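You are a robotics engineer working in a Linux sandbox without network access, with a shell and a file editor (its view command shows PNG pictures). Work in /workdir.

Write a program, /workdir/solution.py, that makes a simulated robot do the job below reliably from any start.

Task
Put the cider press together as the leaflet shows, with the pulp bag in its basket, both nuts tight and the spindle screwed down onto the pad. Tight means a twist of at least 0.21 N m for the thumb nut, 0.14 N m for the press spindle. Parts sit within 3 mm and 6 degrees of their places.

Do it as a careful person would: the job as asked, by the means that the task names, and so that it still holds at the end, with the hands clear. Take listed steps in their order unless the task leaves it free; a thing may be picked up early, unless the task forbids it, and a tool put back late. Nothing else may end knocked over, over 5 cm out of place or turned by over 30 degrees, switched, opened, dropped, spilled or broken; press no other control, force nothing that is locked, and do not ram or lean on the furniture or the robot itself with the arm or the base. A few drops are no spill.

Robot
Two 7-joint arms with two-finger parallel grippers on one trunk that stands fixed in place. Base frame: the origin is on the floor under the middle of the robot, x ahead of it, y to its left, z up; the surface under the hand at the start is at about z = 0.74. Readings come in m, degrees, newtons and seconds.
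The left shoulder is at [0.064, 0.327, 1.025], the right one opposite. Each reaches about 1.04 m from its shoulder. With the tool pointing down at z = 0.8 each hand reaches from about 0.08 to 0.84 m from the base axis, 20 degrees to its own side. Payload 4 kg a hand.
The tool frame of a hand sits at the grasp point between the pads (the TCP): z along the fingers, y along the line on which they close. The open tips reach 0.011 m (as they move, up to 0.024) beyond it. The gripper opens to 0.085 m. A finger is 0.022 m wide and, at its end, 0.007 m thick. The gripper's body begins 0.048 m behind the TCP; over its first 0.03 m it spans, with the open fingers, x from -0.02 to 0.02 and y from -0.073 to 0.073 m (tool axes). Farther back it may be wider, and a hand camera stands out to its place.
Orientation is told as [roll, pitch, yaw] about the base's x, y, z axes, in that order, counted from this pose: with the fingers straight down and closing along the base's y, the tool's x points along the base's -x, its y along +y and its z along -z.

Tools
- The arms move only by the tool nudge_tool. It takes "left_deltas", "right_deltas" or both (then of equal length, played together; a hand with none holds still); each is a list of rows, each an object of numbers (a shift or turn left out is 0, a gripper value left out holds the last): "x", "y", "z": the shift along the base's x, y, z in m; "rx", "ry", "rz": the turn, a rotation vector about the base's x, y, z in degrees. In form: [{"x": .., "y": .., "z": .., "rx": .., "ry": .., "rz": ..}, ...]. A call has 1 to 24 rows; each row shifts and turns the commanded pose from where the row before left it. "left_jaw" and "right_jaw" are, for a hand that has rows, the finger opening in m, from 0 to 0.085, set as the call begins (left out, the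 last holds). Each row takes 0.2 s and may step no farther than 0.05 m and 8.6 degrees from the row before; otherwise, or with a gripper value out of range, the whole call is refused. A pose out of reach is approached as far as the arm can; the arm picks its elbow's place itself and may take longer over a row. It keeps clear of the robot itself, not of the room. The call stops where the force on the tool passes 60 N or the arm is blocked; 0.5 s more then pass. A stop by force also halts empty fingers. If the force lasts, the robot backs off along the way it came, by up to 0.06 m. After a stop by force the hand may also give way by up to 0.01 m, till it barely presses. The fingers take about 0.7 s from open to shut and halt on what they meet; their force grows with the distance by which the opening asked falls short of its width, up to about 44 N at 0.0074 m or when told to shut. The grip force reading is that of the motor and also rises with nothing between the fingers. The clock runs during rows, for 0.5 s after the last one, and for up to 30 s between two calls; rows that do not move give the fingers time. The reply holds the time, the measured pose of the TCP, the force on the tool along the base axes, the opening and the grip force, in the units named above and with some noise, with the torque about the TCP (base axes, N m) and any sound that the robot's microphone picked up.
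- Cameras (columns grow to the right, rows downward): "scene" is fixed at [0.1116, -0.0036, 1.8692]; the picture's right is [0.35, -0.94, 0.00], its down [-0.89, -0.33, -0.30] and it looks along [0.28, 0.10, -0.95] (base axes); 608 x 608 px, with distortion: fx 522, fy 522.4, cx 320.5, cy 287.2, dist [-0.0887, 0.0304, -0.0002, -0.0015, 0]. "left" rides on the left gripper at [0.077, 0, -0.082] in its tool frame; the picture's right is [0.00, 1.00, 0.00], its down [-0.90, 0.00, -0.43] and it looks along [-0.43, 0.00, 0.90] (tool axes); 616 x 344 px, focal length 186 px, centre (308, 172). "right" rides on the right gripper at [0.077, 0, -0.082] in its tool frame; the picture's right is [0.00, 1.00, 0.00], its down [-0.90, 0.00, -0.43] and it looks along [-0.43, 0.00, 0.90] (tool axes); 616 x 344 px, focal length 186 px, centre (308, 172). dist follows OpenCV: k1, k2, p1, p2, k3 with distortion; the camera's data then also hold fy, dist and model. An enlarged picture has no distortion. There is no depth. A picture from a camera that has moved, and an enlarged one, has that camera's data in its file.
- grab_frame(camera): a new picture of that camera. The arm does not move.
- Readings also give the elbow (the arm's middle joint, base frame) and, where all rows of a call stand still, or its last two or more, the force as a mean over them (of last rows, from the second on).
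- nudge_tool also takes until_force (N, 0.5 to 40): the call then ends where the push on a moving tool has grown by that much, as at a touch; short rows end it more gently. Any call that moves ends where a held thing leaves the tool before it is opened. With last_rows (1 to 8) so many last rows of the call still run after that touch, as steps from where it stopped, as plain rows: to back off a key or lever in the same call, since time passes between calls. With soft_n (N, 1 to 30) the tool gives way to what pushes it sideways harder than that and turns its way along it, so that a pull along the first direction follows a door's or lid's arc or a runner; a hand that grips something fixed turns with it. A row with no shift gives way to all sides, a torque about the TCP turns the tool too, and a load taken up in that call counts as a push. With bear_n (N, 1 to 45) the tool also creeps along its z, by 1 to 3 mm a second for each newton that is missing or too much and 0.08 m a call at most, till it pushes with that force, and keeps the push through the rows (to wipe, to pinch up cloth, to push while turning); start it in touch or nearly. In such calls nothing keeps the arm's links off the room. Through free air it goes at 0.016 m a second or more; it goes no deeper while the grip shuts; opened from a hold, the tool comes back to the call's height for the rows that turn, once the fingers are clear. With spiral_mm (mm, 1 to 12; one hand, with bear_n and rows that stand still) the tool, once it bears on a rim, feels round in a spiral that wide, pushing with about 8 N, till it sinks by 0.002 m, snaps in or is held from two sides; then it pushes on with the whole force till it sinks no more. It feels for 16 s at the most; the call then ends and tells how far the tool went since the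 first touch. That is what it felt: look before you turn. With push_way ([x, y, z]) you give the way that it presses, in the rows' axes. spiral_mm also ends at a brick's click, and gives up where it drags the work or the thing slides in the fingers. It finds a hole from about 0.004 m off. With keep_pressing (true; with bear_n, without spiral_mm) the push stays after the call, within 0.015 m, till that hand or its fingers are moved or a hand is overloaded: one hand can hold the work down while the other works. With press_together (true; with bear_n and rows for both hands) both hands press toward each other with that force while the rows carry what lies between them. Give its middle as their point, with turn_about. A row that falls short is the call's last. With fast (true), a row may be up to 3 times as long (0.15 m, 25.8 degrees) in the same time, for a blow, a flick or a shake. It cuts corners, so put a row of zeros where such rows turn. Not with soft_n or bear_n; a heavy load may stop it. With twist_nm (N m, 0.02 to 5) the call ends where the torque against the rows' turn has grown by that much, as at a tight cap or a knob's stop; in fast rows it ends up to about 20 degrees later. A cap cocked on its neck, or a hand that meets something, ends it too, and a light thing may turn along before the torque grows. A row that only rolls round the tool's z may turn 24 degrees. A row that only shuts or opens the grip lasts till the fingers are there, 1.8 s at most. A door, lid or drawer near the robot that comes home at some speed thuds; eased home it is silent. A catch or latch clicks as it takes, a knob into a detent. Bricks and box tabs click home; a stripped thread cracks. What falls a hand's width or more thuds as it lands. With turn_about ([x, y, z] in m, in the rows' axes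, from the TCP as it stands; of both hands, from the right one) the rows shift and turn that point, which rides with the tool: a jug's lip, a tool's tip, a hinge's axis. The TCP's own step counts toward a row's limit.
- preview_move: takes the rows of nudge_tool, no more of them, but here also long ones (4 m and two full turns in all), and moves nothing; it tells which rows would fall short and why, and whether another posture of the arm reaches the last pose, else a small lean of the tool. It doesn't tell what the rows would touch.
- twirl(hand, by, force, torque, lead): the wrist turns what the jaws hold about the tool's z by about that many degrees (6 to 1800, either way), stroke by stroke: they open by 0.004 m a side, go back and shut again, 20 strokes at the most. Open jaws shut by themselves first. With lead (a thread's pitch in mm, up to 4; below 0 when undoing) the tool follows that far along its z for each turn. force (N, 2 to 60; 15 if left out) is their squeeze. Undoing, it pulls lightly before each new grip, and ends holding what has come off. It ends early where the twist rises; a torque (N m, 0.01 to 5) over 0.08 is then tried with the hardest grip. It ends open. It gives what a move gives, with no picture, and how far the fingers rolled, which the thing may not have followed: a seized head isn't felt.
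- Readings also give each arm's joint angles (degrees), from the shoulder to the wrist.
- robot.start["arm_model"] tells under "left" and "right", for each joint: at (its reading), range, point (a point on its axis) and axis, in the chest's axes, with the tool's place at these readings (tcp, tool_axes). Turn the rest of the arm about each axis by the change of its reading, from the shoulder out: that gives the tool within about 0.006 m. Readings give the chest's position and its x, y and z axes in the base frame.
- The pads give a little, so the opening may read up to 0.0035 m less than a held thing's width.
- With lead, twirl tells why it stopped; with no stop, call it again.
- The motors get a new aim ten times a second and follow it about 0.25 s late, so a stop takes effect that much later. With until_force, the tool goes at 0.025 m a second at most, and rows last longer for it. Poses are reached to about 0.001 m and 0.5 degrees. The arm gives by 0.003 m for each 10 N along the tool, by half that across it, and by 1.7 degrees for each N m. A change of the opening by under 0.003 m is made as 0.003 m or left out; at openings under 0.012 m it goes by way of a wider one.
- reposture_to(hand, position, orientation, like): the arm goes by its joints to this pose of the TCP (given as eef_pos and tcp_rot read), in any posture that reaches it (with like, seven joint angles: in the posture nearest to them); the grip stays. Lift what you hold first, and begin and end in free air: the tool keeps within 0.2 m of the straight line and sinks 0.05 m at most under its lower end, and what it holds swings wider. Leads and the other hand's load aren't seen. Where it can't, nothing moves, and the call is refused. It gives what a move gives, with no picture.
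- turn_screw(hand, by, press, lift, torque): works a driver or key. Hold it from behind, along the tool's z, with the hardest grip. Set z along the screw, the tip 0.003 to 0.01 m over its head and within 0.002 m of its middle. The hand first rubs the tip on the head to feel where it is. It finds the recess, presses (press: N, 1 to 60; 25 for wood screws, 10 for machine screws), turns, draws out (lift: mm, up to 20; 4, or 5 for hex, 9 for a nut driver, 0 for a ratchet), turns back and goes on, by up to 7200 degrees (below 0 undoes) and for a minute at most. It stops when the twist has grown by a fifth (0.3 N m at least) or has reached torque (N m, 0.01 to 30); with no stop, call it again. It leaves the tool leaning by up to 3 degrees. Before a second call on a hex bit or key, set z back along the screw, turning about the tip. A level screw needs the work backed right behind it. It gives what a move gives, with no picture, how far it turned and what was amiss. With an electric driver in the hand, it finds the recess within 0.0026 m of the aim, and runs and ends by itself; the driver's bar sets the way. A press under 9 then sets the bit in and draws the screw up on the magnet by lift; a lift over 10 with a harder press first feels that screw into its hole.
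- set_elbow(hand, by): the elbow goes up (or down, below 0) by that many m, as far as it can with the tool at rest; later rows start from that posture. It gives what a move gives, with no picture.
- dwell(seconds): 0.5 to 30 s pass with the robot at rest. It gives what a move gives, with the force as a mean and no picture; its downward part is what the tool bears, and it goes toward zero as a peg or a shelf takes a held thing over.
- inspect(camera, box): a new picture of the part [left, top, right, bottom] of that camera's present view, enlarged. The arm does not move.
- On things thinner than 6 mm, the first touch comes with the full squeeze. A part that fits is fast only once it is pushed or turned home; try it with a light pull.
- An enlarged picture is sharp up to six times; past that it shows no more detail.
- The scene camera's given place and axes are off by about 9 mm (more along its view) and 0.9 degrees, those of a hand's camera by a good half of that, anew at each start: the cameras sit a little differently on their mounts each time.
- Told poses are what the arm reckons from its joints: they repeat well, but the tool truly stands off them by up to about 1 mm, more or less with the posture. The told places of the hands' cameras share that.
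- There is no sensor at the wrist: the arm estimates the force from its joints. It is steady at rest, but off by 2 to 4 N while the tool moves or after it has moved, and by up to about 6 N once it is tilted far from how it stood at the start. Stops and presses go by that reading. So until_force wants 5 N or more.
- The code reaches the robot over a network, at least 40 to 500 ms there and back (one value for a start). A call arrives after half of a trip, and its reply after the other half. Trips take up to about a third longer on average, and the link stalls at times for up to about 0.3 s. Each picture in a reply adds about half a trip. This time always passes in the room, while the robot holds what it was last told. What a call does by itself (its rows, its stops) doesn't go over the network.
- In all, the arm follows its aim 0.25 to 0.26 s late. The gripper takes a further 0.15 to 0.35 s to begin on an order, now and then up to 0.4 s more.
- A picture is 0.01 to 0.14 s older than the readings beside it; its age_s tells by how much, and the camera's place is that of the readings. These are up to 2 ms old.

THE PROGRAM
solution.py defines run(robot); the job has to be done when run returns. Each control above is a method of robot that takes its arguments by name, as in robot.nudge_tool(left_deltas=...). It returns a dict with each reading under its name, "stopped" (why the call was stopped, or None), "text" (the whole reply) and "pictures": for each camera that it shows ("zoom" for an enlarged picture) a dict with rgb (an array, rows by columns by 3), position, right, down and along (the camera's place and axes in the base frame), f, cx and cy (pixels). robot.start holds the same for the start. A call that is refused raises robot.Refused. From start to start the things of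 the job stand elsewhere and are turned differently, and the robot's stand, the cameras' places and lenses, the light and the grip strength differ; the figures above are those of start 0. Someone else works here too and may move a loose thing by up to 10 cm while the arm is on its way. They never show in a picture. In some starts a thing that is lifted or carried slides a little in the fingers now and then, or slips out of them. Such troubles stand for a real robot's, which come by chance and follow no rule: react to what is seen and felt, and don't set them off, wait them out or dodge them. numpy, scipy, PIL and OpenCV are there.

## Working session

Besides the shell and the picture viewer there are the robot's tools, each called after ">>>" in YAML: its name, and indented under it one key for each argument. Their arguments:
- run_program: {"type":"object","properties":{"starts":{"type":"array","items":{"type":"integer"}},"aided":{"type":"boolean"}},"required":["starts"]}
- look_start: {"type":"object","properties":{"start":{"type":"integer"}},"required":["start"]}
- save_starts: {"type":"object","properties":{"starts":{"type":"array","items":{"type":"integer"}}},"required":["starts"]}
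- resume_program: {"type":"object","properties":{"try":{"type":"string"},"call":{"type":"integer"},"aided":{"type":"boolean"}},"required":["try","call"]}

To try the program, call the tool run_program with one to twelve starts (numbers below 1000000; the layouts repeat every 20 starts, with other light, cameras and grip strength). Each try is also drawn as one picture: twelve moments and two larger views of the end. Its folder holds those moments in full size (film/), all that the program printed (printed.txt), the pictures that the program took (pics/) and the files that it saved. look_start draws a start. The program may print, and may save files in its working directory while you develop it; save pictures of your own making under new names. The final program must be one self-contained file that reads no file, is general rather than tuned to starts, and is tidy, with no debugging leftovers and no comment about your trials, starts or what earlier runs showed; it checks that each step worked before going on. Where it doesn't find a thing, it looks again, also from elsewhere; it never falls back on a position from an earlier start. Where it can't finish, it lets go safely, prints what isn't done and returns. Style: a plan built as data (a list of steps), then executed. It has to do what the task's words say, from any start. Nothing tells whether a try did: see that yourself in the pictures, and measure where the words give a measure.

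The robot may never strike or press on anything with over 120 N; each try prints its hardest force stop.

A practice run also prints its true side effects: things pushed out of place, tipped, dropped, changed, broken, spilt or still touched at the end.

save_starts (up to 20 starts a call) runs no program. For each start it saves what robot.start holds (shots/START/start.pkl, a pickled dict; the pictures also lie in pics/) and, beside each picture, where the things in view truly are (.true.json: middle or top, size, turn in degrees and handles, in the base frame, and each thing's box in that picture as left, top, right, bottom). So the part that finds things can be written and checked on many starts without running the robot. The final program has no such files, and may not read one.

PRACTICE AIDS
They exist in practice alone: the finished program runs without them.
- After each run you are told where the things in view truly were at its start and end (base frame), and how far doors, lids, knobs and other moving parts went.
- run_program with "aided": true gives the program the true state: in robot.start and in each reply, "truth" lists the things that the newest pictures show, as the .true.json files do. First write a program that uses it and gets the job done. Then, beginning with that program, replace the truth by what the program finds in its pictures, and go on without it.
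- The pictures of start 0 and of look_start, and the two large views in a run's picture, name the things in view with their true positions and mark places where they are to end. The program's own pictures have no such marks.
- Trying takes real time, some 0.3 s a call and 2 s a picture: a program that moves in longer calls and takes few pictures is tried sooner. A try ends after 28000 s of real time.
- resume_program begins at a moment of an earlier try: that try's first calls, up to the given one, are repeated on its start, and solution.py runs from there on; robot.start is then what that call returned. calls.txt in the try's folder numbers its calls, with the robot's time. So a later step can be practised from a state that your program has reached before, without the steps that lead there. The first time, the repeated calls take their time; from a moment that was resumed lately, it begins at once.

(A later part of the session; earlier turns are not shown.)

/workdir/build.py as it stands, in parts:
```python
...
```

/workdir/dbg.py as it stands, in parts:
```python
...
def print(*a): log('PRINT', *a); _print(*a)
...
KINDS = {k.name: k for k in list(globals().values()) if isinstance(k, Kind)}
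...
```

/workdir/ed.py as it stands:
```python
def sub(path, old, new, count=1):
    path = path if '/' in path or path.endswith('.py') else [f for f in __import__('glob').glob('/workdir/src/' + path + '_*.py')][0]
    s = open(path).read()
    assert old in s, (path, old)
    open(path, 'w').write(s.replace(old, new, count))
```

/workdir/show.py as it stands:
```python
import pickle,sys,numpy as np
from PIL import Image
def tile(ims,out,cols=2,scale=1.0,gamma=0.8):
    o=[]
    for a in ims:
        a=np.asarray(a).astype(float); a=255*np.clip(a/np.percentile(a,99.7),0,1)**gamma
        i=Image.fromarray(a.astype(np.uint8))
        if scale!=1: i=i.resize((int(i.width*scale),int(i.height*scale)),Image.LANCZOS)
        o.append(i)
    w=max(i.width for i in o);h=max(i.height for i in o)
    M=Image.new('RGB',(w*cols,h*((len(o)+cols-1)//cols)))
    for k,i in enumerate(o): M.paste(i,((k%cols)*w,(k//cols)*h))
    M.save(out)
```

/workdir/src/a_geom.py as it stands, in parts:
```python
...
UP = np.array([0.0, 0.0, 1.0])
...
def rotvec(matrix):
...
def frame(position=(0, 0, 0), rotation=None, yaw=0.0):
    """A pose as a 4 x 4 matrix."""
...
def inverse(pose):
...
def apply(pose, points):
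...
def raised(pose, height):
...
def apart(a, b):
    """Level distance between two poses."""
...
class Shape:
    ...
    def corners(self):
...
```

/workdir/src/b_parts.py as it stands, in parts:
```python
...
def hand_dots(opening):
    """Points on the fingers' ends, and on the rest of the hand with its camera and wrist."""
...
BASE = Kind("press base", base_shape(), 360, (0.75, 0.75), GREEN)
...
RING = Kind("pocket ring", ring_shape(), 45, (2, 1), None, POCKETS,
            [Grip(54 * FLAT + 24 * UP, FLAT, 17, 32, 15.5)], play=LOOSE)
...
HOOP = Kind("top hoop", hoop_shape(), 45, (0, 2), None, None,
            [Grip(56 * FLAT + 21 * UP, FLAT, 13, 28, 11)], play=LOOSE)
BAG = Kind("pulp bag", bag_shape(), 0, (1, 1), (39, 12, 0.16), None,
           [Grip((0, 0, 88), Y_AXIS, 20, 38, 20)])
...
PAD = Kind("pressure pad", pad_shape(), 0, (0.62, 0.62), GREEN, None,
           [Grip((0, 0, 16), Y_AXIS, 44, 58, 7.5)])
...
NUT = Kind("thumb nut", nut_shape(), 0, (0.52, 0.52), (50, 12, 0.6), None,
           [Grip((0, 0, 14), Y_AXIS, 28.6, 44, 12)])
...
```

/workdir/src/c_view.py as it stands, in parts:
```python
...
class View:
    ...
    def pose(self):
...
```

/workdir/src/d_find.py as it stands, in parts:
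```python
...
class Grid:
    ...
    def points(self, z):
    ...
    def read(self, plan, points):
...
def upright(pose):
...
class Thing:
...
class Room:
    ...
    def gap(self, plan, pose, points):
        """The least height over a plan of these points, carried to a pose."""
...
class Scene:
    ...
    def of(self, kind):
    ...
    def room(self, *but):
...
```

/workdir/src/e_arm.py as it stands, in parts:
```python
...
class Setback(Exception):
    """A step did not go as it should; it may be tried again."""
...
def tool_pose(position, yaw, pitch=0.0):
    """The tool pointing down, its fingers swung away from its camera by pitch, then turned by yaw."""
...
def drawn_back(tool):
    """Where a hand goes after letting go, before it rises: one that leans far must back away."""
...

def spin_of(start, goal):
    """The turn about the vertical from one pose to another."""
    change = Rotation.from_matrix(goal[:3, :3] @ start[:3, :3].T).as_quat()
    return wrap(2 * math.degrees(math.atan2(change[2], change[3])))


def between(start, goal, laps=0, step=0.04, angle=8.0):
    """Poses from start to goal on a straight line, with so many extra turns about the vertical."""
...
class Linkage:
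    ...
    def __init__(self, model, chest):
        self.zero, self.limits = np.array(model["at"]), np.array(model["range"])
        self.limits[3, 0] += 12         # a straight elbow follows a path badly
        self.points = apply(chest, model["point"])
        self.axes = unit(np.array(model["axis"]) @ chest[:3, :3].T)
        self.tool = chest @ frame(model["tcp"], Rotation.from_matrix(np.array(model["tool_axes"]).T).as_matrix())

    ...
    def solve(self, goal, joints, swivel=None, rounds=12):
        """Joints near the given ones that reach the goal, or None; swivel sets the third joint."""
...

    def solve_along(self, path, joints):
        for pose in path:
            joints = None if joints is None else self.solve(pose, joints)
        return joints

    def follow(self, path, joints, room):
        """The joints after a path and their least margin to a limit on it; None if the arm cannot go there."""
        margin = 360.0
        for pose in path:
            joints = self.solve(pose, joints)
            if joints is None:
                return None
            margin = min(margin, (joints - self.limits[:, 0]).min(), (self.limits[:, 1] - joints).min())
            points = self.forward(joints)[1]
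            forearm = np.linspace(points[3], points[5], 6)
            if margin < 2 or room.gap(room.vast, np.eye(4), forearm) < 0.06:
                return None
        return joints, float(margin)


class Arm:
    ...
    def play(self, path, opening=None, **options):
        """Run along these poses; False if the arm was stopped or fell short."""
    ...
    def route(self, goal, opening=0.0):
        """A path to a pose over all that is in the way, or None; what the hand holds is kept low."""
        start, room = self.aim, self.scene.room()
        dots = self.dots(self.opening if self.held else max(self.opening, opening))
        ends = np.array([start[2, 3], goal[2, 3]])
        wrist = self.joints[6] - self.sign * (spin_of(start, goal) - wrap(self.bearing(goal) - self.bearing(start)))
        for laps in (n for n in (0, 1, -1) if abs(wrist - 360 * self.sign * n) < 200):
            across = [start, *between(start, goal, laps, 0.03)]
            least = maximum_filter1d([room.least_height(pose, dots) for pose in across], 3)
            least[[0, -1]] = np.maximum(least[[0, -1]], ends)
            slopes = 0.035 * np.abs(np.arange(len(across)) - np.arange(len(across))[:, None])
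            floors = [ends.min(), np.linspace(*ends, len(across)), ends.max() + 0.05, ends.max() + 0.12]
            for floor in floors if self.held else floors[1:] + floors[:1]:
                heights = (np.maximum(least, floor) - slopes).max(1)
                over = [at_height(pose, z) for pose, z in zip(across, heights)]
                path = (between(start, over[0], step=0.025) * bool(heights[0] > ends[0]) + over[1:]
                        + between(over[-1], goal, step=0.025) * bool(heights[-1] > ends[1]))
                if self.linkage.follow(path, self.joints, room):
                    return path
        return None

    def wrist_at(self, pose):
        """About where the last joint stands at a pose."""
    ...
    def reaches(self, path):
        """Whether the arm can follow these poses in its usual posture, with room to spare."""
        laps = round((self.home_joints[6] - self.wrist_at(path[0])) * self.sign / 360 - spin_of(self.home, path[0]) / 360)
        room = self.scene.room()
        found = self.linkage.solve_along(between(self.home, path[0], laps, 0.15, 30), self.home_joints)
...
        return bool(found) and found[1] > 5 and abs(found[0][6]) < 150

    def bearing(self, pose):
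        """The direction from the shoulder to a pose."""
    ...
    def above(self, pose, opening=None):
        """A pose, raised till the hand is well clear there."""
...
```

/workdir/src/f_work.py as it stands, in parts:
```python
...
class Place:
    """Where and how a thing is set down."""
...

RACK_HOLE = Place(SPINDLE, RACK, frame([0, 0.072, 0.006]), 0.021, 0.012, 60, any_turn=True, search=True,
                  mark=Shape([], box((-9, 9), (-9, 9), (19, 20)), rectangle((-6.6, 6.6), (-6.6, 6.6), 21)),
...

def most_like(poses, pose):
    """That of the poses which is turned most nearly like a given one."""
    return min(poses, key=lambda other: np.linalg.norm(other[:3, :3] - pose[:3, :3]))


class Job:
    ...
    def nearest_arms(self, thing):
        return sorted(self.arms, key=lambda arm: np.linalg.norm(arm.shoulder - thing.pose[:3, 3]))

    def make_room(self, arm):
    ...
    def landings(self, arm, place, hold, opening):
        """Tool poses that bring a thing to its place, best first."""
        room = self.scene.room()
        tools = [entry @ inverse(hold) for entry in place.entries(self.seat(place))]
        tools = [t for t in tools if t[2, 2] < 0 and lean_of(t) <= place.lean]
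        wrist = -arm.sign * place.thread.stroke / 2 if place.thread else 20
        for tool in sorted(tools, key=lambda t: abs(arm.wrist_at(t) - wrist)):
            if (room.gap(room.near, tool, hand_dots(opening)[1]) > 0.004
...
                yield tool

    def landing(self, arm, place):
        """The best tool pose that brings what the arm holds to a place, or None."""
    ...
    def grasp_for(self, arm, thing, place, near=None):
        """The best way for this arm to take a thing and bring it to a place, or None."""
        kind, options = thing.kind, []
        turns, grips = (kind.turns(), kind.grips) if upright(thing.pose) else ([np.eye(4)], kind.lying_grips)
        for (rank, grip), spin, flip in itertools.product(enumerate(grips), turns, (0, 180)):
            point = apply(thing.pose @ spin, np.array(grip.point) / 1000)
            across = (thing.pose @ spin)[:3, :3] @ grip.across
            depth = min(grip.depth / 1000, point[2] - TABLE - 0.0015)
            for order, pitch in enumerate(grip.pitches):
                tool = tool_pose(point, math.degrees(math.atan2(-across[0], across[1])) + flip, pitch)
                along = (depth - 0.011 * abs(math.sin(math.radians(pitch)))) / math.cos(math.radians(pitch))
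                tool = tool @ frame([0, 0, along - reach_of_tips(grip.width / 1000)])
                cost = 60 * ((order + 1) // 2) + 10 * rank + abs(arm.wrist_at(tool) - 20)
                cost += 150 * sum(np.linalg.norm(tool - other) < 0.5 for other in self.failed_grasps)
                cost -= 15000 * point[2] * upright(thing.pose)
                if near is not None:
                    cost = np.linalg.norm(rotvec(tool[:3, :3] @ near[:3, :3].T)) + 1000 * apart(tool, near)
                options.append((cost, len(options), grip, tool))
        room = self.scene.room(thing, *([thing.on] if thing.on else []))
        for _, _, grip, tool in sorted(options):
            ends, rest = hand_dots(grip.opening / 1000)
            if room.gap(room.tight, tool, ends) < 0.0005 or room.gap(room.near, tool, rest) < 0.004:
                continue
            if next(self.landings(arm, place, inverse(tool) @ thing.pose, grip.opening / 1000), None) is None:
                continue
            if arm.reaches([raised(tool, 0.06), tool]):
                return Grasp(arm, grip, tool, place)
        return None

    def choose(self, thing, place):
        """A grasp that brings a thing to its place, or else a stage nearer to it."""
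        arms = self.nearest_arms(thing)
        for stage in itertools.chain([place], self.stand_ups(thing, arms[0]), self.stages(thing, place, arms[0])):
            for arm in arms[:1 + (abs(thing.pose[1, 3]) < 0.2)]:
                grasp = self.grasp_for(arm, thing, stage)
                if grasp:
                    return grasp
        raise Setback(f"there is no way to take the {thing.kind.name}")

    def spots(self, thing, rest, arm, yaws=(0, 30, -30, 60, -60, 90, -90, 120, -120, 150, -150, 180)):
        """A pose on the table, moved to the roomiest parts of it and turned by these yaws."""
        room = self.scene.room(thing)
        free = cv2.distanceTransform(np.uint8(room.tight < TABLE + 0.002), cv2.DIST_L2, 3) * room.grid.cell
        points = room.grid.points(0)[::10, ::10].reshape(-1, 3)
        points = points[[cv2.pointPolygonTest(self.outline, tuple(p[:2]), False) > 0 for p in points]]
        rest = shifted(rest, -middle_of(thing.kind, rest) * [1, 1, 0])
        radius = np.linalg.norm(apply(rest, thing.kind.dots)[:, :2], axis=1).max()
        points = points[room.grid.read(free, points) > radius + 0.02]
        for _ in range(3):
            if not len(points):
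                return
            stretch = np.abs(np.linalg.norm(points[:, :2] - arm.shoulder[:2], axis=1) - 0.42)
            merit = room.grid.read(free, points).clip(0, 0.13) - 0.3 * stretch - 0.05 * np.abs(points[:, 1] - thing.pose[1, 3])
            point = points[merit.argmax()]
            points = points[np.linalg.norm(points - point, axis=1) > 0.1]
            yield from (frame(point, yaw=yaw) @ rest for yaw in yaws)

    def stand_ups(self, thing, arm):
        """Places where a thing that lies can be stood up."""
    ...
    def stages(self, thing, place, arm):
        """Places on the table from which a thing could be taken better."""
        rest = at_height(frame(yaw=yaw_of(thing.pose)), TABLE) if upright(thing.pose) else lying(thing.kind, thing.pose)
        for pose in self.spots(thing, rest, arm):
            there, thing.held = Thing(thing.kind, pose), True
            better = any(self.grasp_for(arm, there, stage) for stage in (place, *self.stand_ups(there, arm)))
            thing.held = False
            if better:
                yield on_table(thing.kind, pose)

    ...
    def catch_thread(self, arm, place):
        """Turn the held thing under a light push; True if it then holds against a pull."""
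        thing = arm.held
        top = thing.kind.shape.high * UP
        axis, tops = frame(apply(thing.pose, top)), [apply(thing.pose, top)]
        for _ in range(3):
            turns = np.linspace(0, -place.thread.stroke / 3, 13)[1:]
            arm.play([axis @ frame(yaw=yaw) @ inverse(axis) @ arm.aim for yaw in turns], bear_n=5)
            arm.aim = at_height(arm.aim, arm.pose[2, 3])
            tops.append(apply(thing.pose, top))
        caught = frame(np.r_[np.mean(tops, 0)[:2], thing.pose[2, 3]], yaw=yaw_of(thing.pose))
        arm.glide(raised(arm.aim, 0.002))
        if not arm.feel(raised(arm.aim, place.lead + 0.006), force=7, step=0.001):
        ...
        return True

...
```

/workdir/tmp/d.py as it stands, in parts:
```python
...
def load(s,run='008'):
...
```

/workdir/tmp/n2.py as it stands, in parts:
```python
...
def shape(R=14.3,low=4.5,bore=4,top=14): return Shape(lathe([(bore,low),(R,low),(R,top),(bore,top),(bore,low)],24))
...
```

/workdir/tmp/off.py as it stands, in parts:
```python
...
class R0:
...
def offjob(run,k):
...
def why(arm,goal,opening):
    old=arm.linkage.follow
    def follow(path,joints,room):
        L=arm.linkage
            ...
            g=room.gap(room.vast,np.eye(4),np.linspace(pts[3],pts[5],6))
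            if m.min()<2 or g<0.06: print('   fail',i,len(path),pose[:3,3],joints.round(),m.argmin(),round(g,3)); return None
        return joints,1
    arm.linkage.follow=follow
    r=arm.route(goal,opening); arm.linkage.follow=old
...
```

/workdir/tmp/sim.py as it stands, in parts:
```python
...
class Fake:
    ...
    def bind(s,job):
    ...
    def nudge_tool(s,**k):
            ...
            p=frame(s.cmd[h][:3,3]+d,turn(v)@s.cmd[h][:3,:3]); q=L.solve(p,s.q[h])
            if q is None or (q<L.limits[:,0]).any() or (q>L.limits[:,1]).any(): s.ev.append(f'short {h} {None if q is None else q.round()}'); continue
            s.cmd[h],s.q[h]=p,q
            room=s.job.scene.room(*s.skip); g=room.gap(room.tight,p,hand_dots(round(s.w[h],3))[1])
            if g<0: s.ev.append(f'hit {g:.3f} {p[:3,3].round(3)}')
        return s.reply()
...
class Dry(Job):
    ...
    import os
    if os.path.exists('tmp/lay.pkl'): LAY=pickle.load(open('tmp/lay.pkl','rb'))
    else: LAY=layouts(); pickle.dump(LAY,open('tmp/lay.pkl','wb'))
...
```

```bash
cd /workdir && cat > tmp/e4.py <<'EOF'
from ed import sub
sub('e', "        self.limits[3, 0] += 12         # a straight elbow follows a path badly\n", "        self.limits[[3, 5], 0] = 12     # with a straight elbow or wrist the arm follows a path badly\n")
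sub('e', "self.zero, self.limits = np.array(model[\"at\"]), np.array(model[\"range\"])", "self.zero, self.limits = np.array(model[\"at\"]), np.array(model[\"range\"], float)")
sub('f', '''        for tool in sorted(tools, key=lambda t: abs(arm.wrist_at(t) - wrist)):
            if (room.gap(room.near, tool, hand_dots(opening)[1]) > 0.004
                    and arm.reaches([raised(tool, place.lead + 0.06), tool, raised(drawn_back(tool), 0.08)])):
                yield tool
''', '''        for tool in sorted(tools, key=lambda t: abs(arm.wrist_at(t) - wrist)):
            turns = swung(tool, tool @ hold, np.linspace(0, -place.thread.stroke, 7)) if place.thread else [tool]
            path = [raised(tool, place.lead + 0.06), *turns, raised(drawn_back(turns[-1]), 0.08)]
            if room.gap(room.near, tool, hand_dots(opening)[1]) > 0.004 and arm.reaches(path):
                yield tool
''')
sub('e', '''def spin_of(start, goal):''', '''def swung(tool, axis, yaws):
    """A tool pose turned by these angles about the vertical through another pose."""
    return [frame(axis[:3, 3], yaw=yaw) @ frame(-axis[:3, 3]) @ tool for yaw in yaws]


def spin_of(start, goal):''')
sub('f', '''            turns = np.linspace(0, -place.thread.stroke / 3, 13)[1:]
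            arm.play([axis @ frame(yaw=yaw) @ inverse(axis) @ arm.aim for yaw in turns], bear_n=5)
''', '''            arm.play(swung(arm.aim, axis, np.linspace(0, -place.thread.stroke / 3, 13)[1:]), bear_n=5)
''')
sub('e', "found[1] > 5 and abs(found[0][6]) < 150", "found[1] > 4 and abs(found[0][6]) < 155")
sub('f', '''        for pose in self.spots(thing, rest, arm):
            there, thing.held = Thing(thing.kind, pose), True
            better = any(self.grasp_for(arm, there, stage) for stage in (place, *self.stand_ups(there, arm)))
''', '''        for pose in self.spots(thing, rest, arm, YAWS if thing.kind.period == 180 else (0,)):
            there, thing.held = Thing(thing.kind, pose), True
            better = any(self.grasp_for(other, there, stage) for stage in (place, *self.stand_ups(there, arm))
                         for other in self.nearest_arms(there))
''')
sub('f', "def spots(self, thing, rest, arm, yaws=(0, 30, -30, 60, -60, 90, -90, 120, -120, 150, -150, 180)):", "def spots(self, thing, rest, arm, yaws=YAWS):")
sub('f', "RACK_HOLE = Place(", "YAWS = (0, 30, -30, 60, -60, 90, -90, 120, -120, 150, -150, 180)\nRACK_HOLE = Place(")
sub('f', '''        for _ in range(3):
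            if not len(points):''', '''        for _ in range(6):
            if not len(points):''')
sub('f', '''            for arm in arms[:1 + (abs(thing.pose[1, 3]) < 0.2)]:
''', '''            for arm in arms:
''')
sub('f', '''        return sorted(self.arms, key=lambda arm: np.linalg.norm(arm.shoulder - thing.pose[:3, 3]))
''', '''        """The arms that may go to a thing, the nearer one first."""
        arms = [arm for arm in self.arms if arm.sign * thing.pose[1, 3] > -0.25]
        return sorted(arms, key=lambda arm: -arm.sign * thing.pose[1, 3])
''')
EOF
./py tmp/e4.py; cat > tmp/simall <<'EOF'
#!/bin/bash
m=$((($1+$2)/2))
(OMP_NUM_THREADS=1 ./py tmp/sim.py $1 $m > tmp/s1.txt &  OMP_NUM_THREADS=1 ./py tmp/sim.py $m $2 > tmp/s2.txt; wait); cat tmp/s1.txt tmp/s2.txt | grep -c ' ok '; cat tmp/s1.txt tmp/s2.txt | grep -E 'FAIL|: the|: there|\[|Error|[0-9][0-9]s ' | cut -c1-260
EOF
chmod +x tmp/simall; tmp/simall 0 120
```

```text
Still running in the background as job /tmp/bash_jobs.1000/99d62148158d (pid 6289).
```

```bash
cd /workdir && kill -- -$(cat /tmp/bash_jobs.1000/99d62148158d/pid); wc -l tmp/s1.txt tmp/s2.txt; cat tmp/s1.txt tmp/s2.txt | grep -E 'FAIL|: the|: there|\[|Error|[0-9][0-9]s ' | cut -c1-260
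```

```text
  60 tmp/s1.txt
  58 tmp/s2.txt
 118 total
21 L 12 ok 24s ndle:l45R 
26 L 2 FAIL 17 Setback('the thumb nut cannot be brought to its place like this') 108s  nut:r8T  nut:r8 start the second thumb nut on its thread: the thumb nut cannot be brought to its place like this|[17] 5x short right [  1.  74. -24.   8.  32.  97.  98.]
34 L 13 ok 23s ring:l8  nut:r8T ndle:l8T ndle:l45R [19] 37x short left [166. -43.  97.  92.  43.  84. 179.]
36 L 0 ok 52s ring:l8  pad:l8  nut:l24T  nut:r8 
39 L 3 ok 6s ring:l8 ndle:l0T ndle:r38R ndle:r38R start the spindle on its thread: the spindle cannot be brought to its place like this
61 L 1 ok 4s ring:l16 late:r8 ndle:l45R [19] 1x hit -0.006 [0.528 0.391 0.811]
62 L 2 FAIL 19 Setback('the left arm finds no way') 88s  nut:r8T  nut:r8 ndle:l52R ndle:l52R ndle:l52R ndle:l52R ndle:l52R start the spindle on its thread: the left arm finds no way
63 L 3 ok 101s ring:l8  pad:r8  nut:r0T ndle:l0T ndle:r38R 
72 L 0 ok 5s ring:l8  pad:l8  nut:r8 ndle:l8T ndle:l52R [19] 5x hit -0.010 [0.534 0.358 0.809]
74 L 2 ok 7s  nut:r8  nut:r8 ndle:l0T ndle:r45R ndle:r45R start the spindle on its thread: the spindle cannot be brought to its place like this
82 L 13 ok 15s ring:l8 late:r8 ndle:l0T ndle:l38R 
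93 L 12 ok 6s ndle:l0T ndle:r45R ndle:r38R start the spindle on its thread: the spindle cannot be brought to its place like this
94 L 13 ok 107s late:r8  nut:r8T ndle:l0T ndle:l45R 
101 L 6 ok 4s ndle:l38R ndle:l38R start the spindle on its thread: the spindle cannot be brought to its place like this
108 L 0 ok 4s ring:l8  pad:l8  nut:l8  nut:r8 ndle:l45R [19] 5x hit -0.003 [0.539 0.41  0.806]
112 L 5 FAIL 19 Setback('there is no way to take the spindle') 30s ring:l8  nut:r16T start the spindle on its thread: there is no way to take the spindle
116 L 11 FAIL 19 Setback('the right arm finds no way') 7s ndle:r45R ndle:r38R ndle:r45R ndle:r45R ndle:r45R start the spindle on its thread: the spindle cannot be brought to its place like this|start the spindle on its thread: the right arm finds no way
117 L 12 ok 30s ndle:l0T ndle:r45R ndle:r38R start the spindle on its thread: the spindle cannot be brought to its place like this|[19] 4x hit -0.002 [0.623 0.245 0.801]
```

```bash
cd /workdir && cat > tmp/e5.py <<'EOF'
from ed import sub
sub('f', '''    def choose(self, thing, place):
        """A grasp that brings a thing to its place, or else a stage nearer to it."""
        arms = self.nearest_arms(thing)
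        for stage in itertools.chain([place], self.stand_ups(thing, arms[0]), self.stages(thing, place, arms[0])):
            for arm in arms:
                grasp = self.grasp_for(arm, thing, stage)
                if grasp:
                    return grasp
        raise Setback(f"there is no way to take the {thing.kind.name}")
''', '''    def direct_grasp(self, thing, place):
        """A grasp that brings a thing to its place, or that stands it up; None if there is none."""
        arms = self.nearest_arms(thing)
        ways = [(arm, place) for arm in arms] + [(arms[0], stage) for stage in self.stand_ups(thing, arms[0])]
        return next(filter(None, (self.grasp_for(arm, thing, stage) for arm, stage in ways)), None)

    def choose(self, thing, place):
        """A direct grasp, or else one that moves the thing to where there is a direct one."""
        arm = self.nearest_arms(thing)[0]
        staged = (self.grasp_for(arm, thing, stage) for stage in self.stages(thing, place, arm))
        grasp = self.direct_grasp(thing, place) or next(filter(None, staged), None)
        if grasp is None:
            raise Setback(f"there is no way to take the {thing.kind.name}")
        return grasp
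''')
sub('f', '''            there, thing.held = Thing(thing.kind, pose), True
            better = any(self.grasp_for(other, there, stage) for stage in (place, *self.stand_ups(there, arm))
                         for other in self.nearest_arms(there))
''', '''            thing.held = True
            better = self.direct_grasp(Thing(thing.kind, pose), place)
''')
sub('f', '''        tools = self.landings(arm, place, arm.hold, arm.grip.opening / 1000)
        return next((tool for tool in tools if arm.route(arm.above(raised(tool, place.lead + 0.015)))), None)
''', '''        tools = itertools.islice(self.landings(arm, place, arm.hold, arm.grip.opening / 1000), 4)
        return min(tools, key=lambda tool: not arm.route(arm.above(raised(tool, place.lead + 0.015))), default=None)
''')
sub('e', '''        laps = round((self.home_joints[6]''', '''        if not all(map(self.linkage.spans, path)):
            return False
        laps = round((self.home_joints[6]''')
sub('e', '''    def forward(self, joints):''', '''    def spans(self, pose):
        """Whether the wrist of a tool pose is neither too near the shoulder nor too far from it."""
        return self.span[0] < np.linalg.norm(apply(pose, self.wrist) - self.points[1]) < self.span[1]

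    def forward(self, joints):''')
sub('e', '''.T).as_matrix())

    def spans''', '''.T).as_matrix())
        self.wrist = apply(inverse(self.tool), self.points[5])
        bent = [self.forward(np.r_[self.zero[:3], elbow, self.zero[4:]])[1] for elbow in self.limits[3, ::-1] + [-4, 10]]
        self.span = [np.linalg.norm(points[5] - points[1]) for points in bent]

    def spans''')
EOF
./py tmp/e5.py; ./py - <<'EOF'
from off import *
job=offjob('024_start13',15)
for a in job.arms:
    L=a.linkage; print(L.span,L.wrist); print(L.points)
    for e in (2,12,22,40,60): 
        p=L.forward(np.r_[L.zero[:3],e,L.zero[4:]])[1]; print(e,np.linalg.norm(p[5]-p[1]).round(4))
EOF
sed -i "s/s.ev.append(f'hit {g:.3f} {p\[:3,3\].round(3)}')/s.ev.append(f'hit {g:.3f} {p[:3,3].round(3)} {[f.name for f in traceback.extract_stack()][-6:-2]}')/" tmp/sim.py; timeout 550 tmp/simall 0 120
```

```text
[np.float64(0.2697196116414316), np.float64(0.7228897287293939)] [ 0.0001  0.0001 -0.3095]
[[0.0601 0.3301 0.8964]
 [0.0636 0.3342 1.0248]
 [0.1368 0.2812 1.2148]
 [0.2085 0.2179 1.4023]
 [0.3941 0.309  1.375 ]
 [0.4873 0.3577 1.3623]
 [0.4874 0.3575 1.1949]]
2 0.7351
12 0.7317
22 0.7229
40 0.6935
60 0.6414
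[np.float64(0.26261190888411584), np.float64(0.7213571256393646)] [-0.0001 -0.0001 -0.3095]
[[ 0.0603 -0.3299  0.8964]
 [ 0.0609 -0.3352  1.0248]
 [ 0.133  -0.3335  1.2225]
 [ 0.2006 -0.3206  1.4214]
 [ 0.3605 -0.1875  1.4075]
 [ 0.4435 -0.1221  1.3999]
 [ 0.4434 -0.122   1.2324]]
2 0.735
12 0.7309
22 0.7214
40 0.6908
60 0.6374
115
15 L 3 ok 11s  nut:r0T ndle:l0T ndle:l45R 
19 L 8 FAIL 15 Setback('there is no way to take the thumb nut') 53s beam:r8 start the first thumb nut on its thread: there is no way to take the thumb nut
26 L 2 FAIL 15 Setback('there is no way to take the thumb nut') 40s  start the first thumb nut on its thread: there is no way to take the thumb nut
33 L 12 FAIL 15 Setback('there is no way to take the thumb nut') 68s  start the first thumb nut on its thread: there is no way to take the thumb nut
34 L 13 ok 10s ring:l8  nut:r8T ndle:l8T ndle:l45R 
61 L 1 ok 5s ring:l16 late:r8 ndle:l45R [19] 1x hit -0.006 [0.528 0.391 0.811] ['put', 'let_go', 'let_go', 'glide']
62 L 2 FAIL 19 Setback('the left arm finds no way') 11s  nut:r8T  nut:r8 ndle:l52R ndle:l52R ndle:l52R ndle:l52R ndle:l52R start the spindle on its thread: the left arm finds no way
63 L 3 ok 10s ring:l8  pad:r8  nut:r0T ndle:l0T ndle:r38R 
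72 L 0 ok 6s ring:l8  pad:l8  nut:r8 ndle:l8T ndle:l52R [19] 5x hit -0.010 [0.534 0.358 0.809] ['put', 'let_go', 'let_go', 'glide']
82 L 13 ok 11s ring:l8 late:r8  nut:r8T ndle:l0T ndle:l38R 
94 L 13 ok 10s late:r8  nut:r8T ndle:l0T ndle:l38R 
101 L 6 ok 4s ndle:l38R [19] 10x short left [-61.  34. -44. 132. -95.   7. -31.]
102 L 7 ok 12s late:r8  nut:r0T 
108 L 0 ok 5s ring:l8  pad:l8  nut:l8  nut:r8 ndle:l45R [19] 5x hit -0.003 [0.539 0.41  0.806] ['put', 'let_go', 'let_go', 'glide']
112 L 5 FAIL 19 Setback('there is no way to take the spindle') 25s ring:l8  nut:r0T  nut:r16T start the spindle on its thread: there is no way to take the spindle
```

```bash
cd /workdir && ./py - <<'EOF'
from dev import *
import json,glob
for s in range(20):
    T=[]
    for f in glob.glob(f'shots/{s}/pics/*scene*.true.json'):
        d=json.load(open(f)); T=d if isinstance(d,list) else d.get('things',d)
    b=[t for t in T if t['name']=='press base'][0]
    c=b.get('centre') or b.get('middle'); yaw=b.get('yaw',b.get('turn'))
    P=frame(yaw=yaw); P[:3,3]=np.array(c)-apply(P,BASE.shape.corners().mean(0))
    st=pickle.load(open(f'shots/{s}/start.pkl','rb')); ch=frame(st['chest position'],np.array(st['chest axes']).T)
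    sh=[apply(ch,st['arm_model'][h]['point'][1]) for h in ('left','right')]
    print(s,P[:2,3].round(2),yaw,[[round(float(np.linalg.norm(apply(P,[x,0,0])[:2]-h[:2])),2) for h in sh] for x in (.118,-.118)], np.round(sh[0],3))
EOF
```

```text
0 [0.42 0.1 ] -90.0 [[0.5, 0.48], [0.38, 0.66]] [0.064 0.327 1.025]
1 [0.41 0.1 ] -90.0 [[0.5, 0.47], [0.37, 0.65]] [0.063 0.335 1.025]
2 [ 0.47 -0.01] -10.0 [[0.64, 0.61], [0.44, 0.46]] [0.06  0.335 1.025]
3 [0.39 0.1 ] -171.0 [[0.34, 0.47], [0.5, 0.64]] [0.056 0.334 1.025]
4 [ 0.4  -0.05] 179.0 [[0.44, 0.37], [0.59, 0.54]] [0.061 0.335 1.025]
5 [ 0.43 -0.01] 177.0 [[0.42, 0.42], [0.6, 0.58]] [0.059 0.335 1.025]
6 [ 0.5  -0.04] -94.0 [[0.65, 0.47], [0.52, 0.61]] [0.062 0.335 1.025]
7 [ 0.47 -0.  ] 19.0 [[0.6, 0.64], [0.48, 0.42]] [0.06  0.335 1.025]
8 [0.48 0.08] 15.0 [[0.58, 0.69], [0.42, 0.49]] [0.058 0.335 1.025]
9 [0.37 0.06] -95.0 [[0.5, 0.4], [0.36, 0.6]] [0.059 0.335 1.025]
10 [0.43 0.04] 161.0 [[0.36, 0.49], [0.58, 0.59]] [0.06  0.335 1.025]
11 [ 0.43 -0.06] 174.0 [[0.46, 0.38], [0.64, 0.56]] [0.061 0.335 1.025]
12 [0.51 0.  ] -94.0 [[0.63, 0.49], [0.5, 0.64]] [0.059 0.336 1.025]
13 [0.39 0.11] 10.0 [[0.49, 0.65], [0.32, 0.48]] [0.064 0.334 1.025]
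14 [ 0.42 -0.05] -91.0 [[0.62, 0.4], [0.45, 0.54]] [0.061 0.335 1.025]
15 [0.46 0.1 ] -90.0 [[0.53, 0.51], [0.41, 0.68]] [0.063 0.334 1.025]
16 [ 0.44 -0.  ] -92.0 [[0.59, 0.43], [0.44, 0.59]] [0.059 0.335 1.025]
17 [ 0.56 -0.01] -96.0 [[0.67, 0.53], [0.56, 0.68]] [0.06  0.335 1.025]
18 [0.42 0.1 ] -90.0 [[0.51, 0.48], [0.38, 0.66]] [0.06  0.335 1.025]
19 [ 0.41 -0.02] -7.0 [[0.6, 0.56], [0.42, 0.4]] [0.06  0.335 1.025]
```

```bash
cd /workdir && cat > tmp/e6.py <<'EOF'
from ed import sub
sub('e', "self.limits[3, ::-1] + [-4, 10]]", "self.limits[3, ::-1] + [-4, 4]]")
sub('f', '''            path = [raised(tool, place.lead + 0.06), *turns, raised(drawn_back(turns[-1]), 0.08)]
            if room.gap(room.near, tool, hand_dots(opening)[1]) > 0.004 and arm.reaches(path):
''', '''            path = [raised(tool, place.lead + 0.03), *turns, drawn_back(turns[-1]), raised(drawn_back(turns[-1]), 0.05)]
            if min(room.gap(room.near, pose, hand_dots(opening)[1]) for pose in path) > 0.004 and arm.reaches(path):
''')
EOF
./py tmp/e6.py; for s in 62 112 101; do ./py tmp/b4.py $s $((s+1)) | cut -c1-250; done
```

```text
NOWAY left from [0.7486 0.4603 0.8829] yaw -116 q [-11.  67.   1.  23.  -1.  90. -53.] to [0.753  0.4757 0.8013] yaw -132 lean 52 wrist -40 held False ['take', 'close_on', 'close_on']
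   fail 6 7 [0.753  0.4757 0.8013] [ 30.  66.  48.  90.  28.   6. -92.] 5 0.225
   fail 2 16 [0.7486 0.4603 0.9329] [-11.  69.   1.   8.  -1. 102. -53.] 3 0.407
   fail 1 21 [0.7486 0.4603 0.9309] [-11.  69.   1.  10.  -1. 102. -53.] 3 0.423
   fail 6 7 [0.753  0.4757 0.8013] [ 30.  66.  48.  90.  25.   6. -90.] 5 0.225
NOWAY left from [0.7486 0.4603 0.8829] yaw -116 q [-12.  67.  -7.  23.   7.  90. -55.] to [0.753  0.4757 0.8013] yaw -132 lean 52 wrist -40 held False ['take', 'close_on', 'close_on']
   fail 6 7 [0.753  0.4757 0.8013] [  29.   65.   46.   90.   43.    7. -105.] 5 0.225
   fail 2 16 [0.7486 0.4603 0.9329] [-11.  69.  -7.   8.   7. 103. -54.] 3 0.406
   fail 1 21 [0.7486 0.4603 0.9309] [-11.  69.  -7.   9.   7. 102. -54.] 3 0.422
   fail 6 7 [0.753  0.4757 0.8013] [  29.   66.   46.   90.   40.    7. -103.] 5 0.225
62 L 2 FAIL 19 Setback('the left arm finds no way') 14s  nut:r8T  nut:r8 ndle:l52R ndle:l52R ndle:l52R ndle:l52R ndle:l52R start the spindle on its thread: the left arm finds no way
112 L 5 FAIL 19 Setback('there is no way to take the spindle') 21s ring:l8  nut:r16T start the spindle on its thread: there is no way to take the spindle
NOWAY left from [0.4909 0.3774 0.7974] yaw -29 q [ -41.   40.  -17.  134. -124.   25.    2.] to [0.6055 0.2177 0.8303] yaw 106 lean 46 wrist 58 held True ['fetch', 'put', 'line_up']
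   fail 2 21 [0.5024 0.3615 0.8147] [ -24.   32.  -14.  133. -145.   12.   -7.] 5 0.344
   fail 2 21 [0.5024 0.3615 0.8147] [ -24.   32.  -14.  133. -145.   12.   -7.] 5 0.344
   fail 2 27 [0.4909 0.3774 0.8596] [ -57.   34.  -38.  132. -102.   11.  -23.] 5 0.363
   fail 2 32 [0.4909 0.3774 0.8629] [ -58.   34.  -40.  132. -100.   10.  -26.] 5 0.367
101 L 6 ok 4s ndle:l38R [19] 10x short left [-61.  34. -44. 132. -95.   7. -31.]
```

```bash
cd /workdir && cat > tmp/e7.py <<'EOF'
from ed import sub
sub('e', '''        self.zero, self.limits = np.array(model["at"]), np.array(model["range"], float)
        self.limits[[3, 5], 0] = 12     # with a straight elbow or wrist the arm follows a path badly
''', '''        self.zero, self.limits = np.array(model["at"]), np.array(model["range"]) + [2, -2]
        self.limits[[3, 5], 0] = 10     # with a straight elbow or wrist the arm follows a path badly
        self.easy = self.limits + np.array([(5, 5, 5, 6, 60, 16, 20), (-5, -5, -5, -2, -60, -3, -20)]).T
''')
sub('e', "for elbow in self.limits[3, ::-1] + [-4, 4]]", "for elbow in self.easy[3, ::-1]]")
sub('e', '''    def follow(self, path, joints, room):
        """The joints after a path and their least margin to a limit on it; None if the arm cannot go there."""
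        margin = 360.0
        for pose in path:
            joints = self.solve(pose, joints)
            if joints is None:
                return None
            margin = min(margin, (joints - self.limits[:, 0]).min(), (self.limits[:, 1] - joints).min())
            points = self.forward(joints)[1]
            forearm = np.linspace(points[3], points[5], 6)
            if margin < 2 or room.gap(room.vast, np.eye(4), forearm) < 0.06:
                return None
        return joints, float(margin)
''', '''    def follows(self, path, joints, limits, room):
        """Whether the arm can go along a path within these limits, its forearm clear of the room."""
        for pose in path:
            joints = self.solve(pose, joints)
            if joints is None or (joints < limits[:, 0]).any() or (joints > limits[:, 1]).any():
                return False
            points = self.forward(joints)[1]
            if room.gap(room.vast, np.eye(4), np.linspace(points[3], points[5], 6)) < 0.06:
                return False
        return True
''')
sub('e', '''    def solve_along(self, path, joints):
        for pose in path:
            joints = None if joints is None else self.solve(pose, joints)
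        return joints

''', '')
sub('e', "self.linkage.follow(path, self.joints, room):", "self.linkage.follows(path, self.joints, self.linkage.limits, room):")
sub('e', '''        room = self.scene.room()
        found = self.linkage.solve_along(between(self.home, path[0], laps, 0.15, 30), self.home_joints)
        found = found is not None and self.linkage.follow(path, found, room)
        return bool(found) and found[1] > 4 and abs(found[0][6]) < 155
''', '''        joints = self.home_joints
        for pose in between(self.home, path[0], laps, 0.15, 30):
            joints = self.linkage.solve(pose, joints)
            if joints is None:
                return False
        return self.linkage.follows(path, joints, self.linkage.easy, self.scene.room())
''')
sub('f', '''                cost += 150 * sum(np.linalg.norm(tool - other) < 0.5 for other in self.failed_grasps)
                cost -= 15000 * point[2] * upright(thing.pose)
                if near is not None:
                    cost = np.linalg.norm(rotvec(tool[:3, :3] @ near[:3, :3].T)) + 1000 * apart(tool, near)
                options.append((cost, len(options), grip, tool))
''', '''                failures = sum(unlikeness(tool, other) < 20 for other in self.failed_grasps)
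                if near is not None:
                    options.append((unlikeness(tool, near), len(options), grip, tool))
                elif failures < 2:
                    options.append((cost + 150 * failures - 15000 * point[2] * upright(thing.pose), len(options), grip, tool))
''')
sub('f', '''def most_like(poses, pose):
    """That of the poses which is turned most nearly like a given one."""
    return min(poses, key=lambda other: np.linalg.norm(other[:3, :3] - pose[:3, :3]))
''', '''def unlikeness(a, b):
    """The difference of two poses, a degree counting as much as a millimetre."""
    return np.linalg.norm(rotvec(a[:3, :3] @ b[:3, :3].T)) + 1000 * apart(a, b)


def most_like(poses, pose):
    """That of the poses which is turned most nearly like a given one."""
    return min(poses, key=lambda other: np.linalg.norm(other[:3, :3] - pose[:3, :3]))
''')
s=open('tmp/off.py').read()
s=s.replace("old=arm.linkage.follow\n","old=arm.linkage.follows\n").replace("def follow(path,joints,room)","def follow(path,joints,lim,room)").replace("m.min()<2","m.min()<0").replace("arm.linkage.follow=","arm.linkage.follows=")
open('tmp/off.py','w').write(s)
s=open('tmp/sim.py').read()
s=s.replace("(q<L.limits[:,0]).any() or (q>L.limits[:,1]).any()","(abs(q)>L.limits[:,1]+2).any() or q[3]<4")
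open('tmp/sim.py','w').write(s)
EOF
./py tmp/e7.py; timeout 560 tmp/simall 0 130; head -13 tmp/s1.txt
```

```text
129
10 L 13 ok 10s ring:l8 late:r8  nut:r16T ndle:l0T ndle:l38R 
36 L 0 ok 11s ring:l16 late:r8  pad:l16  nut:l24T  nut:r8 
42 L 7 ok 7s hoop:r8 late:r16 ndle:l16T ndle:l8T ndle:l38R start the spindle on its thread: the left arm finds no way
62 L 2 ok 13s late:r8  nut:r8T  nut:r8 ndle:l8T ndle:l38R 
63 L 3 ok 5s ring:l16 late:r8  pad:r8 ndle:l0T ndle:r38R ndle:r45R start the spindle on its thread: the right arm finds no way
94 L 13 ok 14s ring:l16 late:r8  nut:r16T ndle:l0T ndle:l38R 
112 L 5 FAIL 19 Setback('there is no way to take the spindle') 21s ring:l16 hoop:r8  bag:l8 late:r8  nut:r24T start the spindle on its thread: there is no way to take the spindle
0 L 0 ok 7s ring:l16  pad:l16  nut:r16T 
1 L 1 ok 4s ring:l16 late:r16 
2 L 2 ok 5s late:r8  nut:r8 ndle:l0T ndle:l38R 
3 L 3 ok 4s ring:l16 late:r8 
4 L 5 ok 7s ring:l16 hoop:r8 late:r8  nut:r8  nut:r16T ndle:l0T ndle:l45R 
5 L 6 ok 3s  bag:l8 late:r8 
6 L 7 ok 5s hoop:r8 late:r8 ndle:l0T ndle:l45R 
7 L 8 ok 5s ndle:l0T ndle:l38R 
8 L 11 ok 5s ring:l8 hoop:r8  bag:l8 late:r8  pad:r8 ndle:l8T ndle:l45R 
9 L 12 ok 5s late:r8 ndle:l8T ndle:l38R 
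10 L 13 ok 10s ring:l8 late:r8  nut:r16T ndle:l0T ndle:l38R 
11 L 14 ok 5s ring:l8 hoop:r16  bag:l8 late:r8  pad:r8  nut:r8 ndle:l8T ndle:l45R 
12 L 0 ok 6s ring:l16  bag:l8  pad:l16  nut:r8 
```

```bash
cd /workdir && cat > tmp/b5.py <<'EOF'
from sim import *
LAY=pickle.load(open('tmp/lay.pkl','rb'))
for key,kind,k in ((0,RING,1),(0,PAD,13),(0,NUT,15),(5,HOOP,10),(6,BAG,11)):
    sn=LAY[key]; rob=Fake(sn['start']); job=Dry(rob); rob.bind(job); sc=job.scene; sc.surveyed=True; sc.fence=sn['fence']
    sc.things=[Thing(KINDS[t[0]],t[1]) for t in sn['things']]
    for th in sc.of(kind):
        arm=job.nearest_arms(th)[0]; L=arm.linkage
        tool=tool_pose(apply(th.pose,np.array(kind.grips[0].point)*UP/1000),arm.bearing(th.pose)+180)
        j=arm.home_joints
        for p in between(arm.home,tool,0,0.05,10): j=L.solve(p,j)
        print(kind.name,th.pose[:2,3],j.round(),L.spans(tool),np.round(L.span,3),np.linalg.norm(apply(tool,L.wrist)-L.points[1]).round(3))
print(L.easy.T)
EOF
./py tmp/b5.py
```

```text
pocket ring [0.2854 0.3731] [-12.  30.  -1. 147.   7.   3.  -7.] False [0.27  0.729] 0.231
pressure pad [0.2561 0.187 ] [ 34.  33.  -3. 144.  27.   3. -26.] False [0.27  0.729] 0.241
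thumb nut [0.5733 0.1364] [16. 52. -8. 84.  9. 45. -7.] True [0.27  0.729] 0.545
thumb nut [ 0.2981 -0.2764] [ 11.  33.  -1. 144.  16.   3. -15.] False [0.263 0.728] 0.247
top hoop [ 0.3288 -0.2497] [ 12.  33.  -5. 137.  16.  10. -15.] True [0.261 0.728] 0.289
pulp bag [0.3016 0.3937] [-22.  18.  -8. 139.   7.  23.  -6.] True [0.263 0.728] 0.271
[[-168. -119. -168.   16. -113.   26. -153.]
 [ 168.  119.  168.  141.  113.  112.  153.]]
```

```bash
cd /workdir && ./py - <<'EOF'
from ed import sub
sub('e', "        self.limits[[3, 5], 0] = 10     # with a straight elbow or wrist the arm follows a path badly\n", "        self.limits[3, 0] = 10          # with a straight elbow the arm follows a path badly\n        self.limits[4] = -130, 130      # beyond this the wrist has flipped over\n")
sub('e', "np.array([(5, 5, 5, 6, 60, 16, 20), (-5, -5, -5, -2, -60, -3, -20)]).T", "np.outer((5, 5, 5, 2, 60, 3, 20), (1, -1))")
sub('e', "self.limits[3, 0] = 10 ", "self.limits[3, 0] = 12 ")
EOF
timeout 560 tmp/simall 0 130; head -13 tmp/s1.txt
```

```text
129
62 L 2 ok 13s  nut:r0T  nut:r8 ndle:l45R 
94 L 13 ok 12s  nut:r8T ndle:l45R 
112 L 5 FAIL 19 Setback('there is no way to take the spindle') 20s  nut:r16T start the spindle on its thread: there is no way to take the spindle
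0 L 0 ok 4s  pad:l8  nut:r8 
1 L 1 ok 3s ring:l16 late:r8 
2 L 2 ok 4s ndle:l0T ndle:l38R 
3 L 3 ok 3s  
4 L 5 ok 5s ring:l8  nut:r8  nut:r8 ndle:l0T ndle:l45R 
5 L 6 ok 3s  
6 L 7 ok 5s ndle:l0T ndle:l45R 
7 L 8 ok 5s ndle:l0T ndle:l38R 
8 L 11 ok 5s ndle:l0T ndle:l45R 
9 L 12 ok 5s ndle:l0T ndle:l38R 
10 L 13 ok 6s  nut:r8 ndle:l0T ndle:l38R 
11 L 14 ok 5s hoop:r8  bag:l8 ndle:l0T ndle:l45R 
12 L 0 ok 4s ring:l8  pad:l8 
```

```bash
cd /workdir && ./build.py
```

```text
(no output)
```

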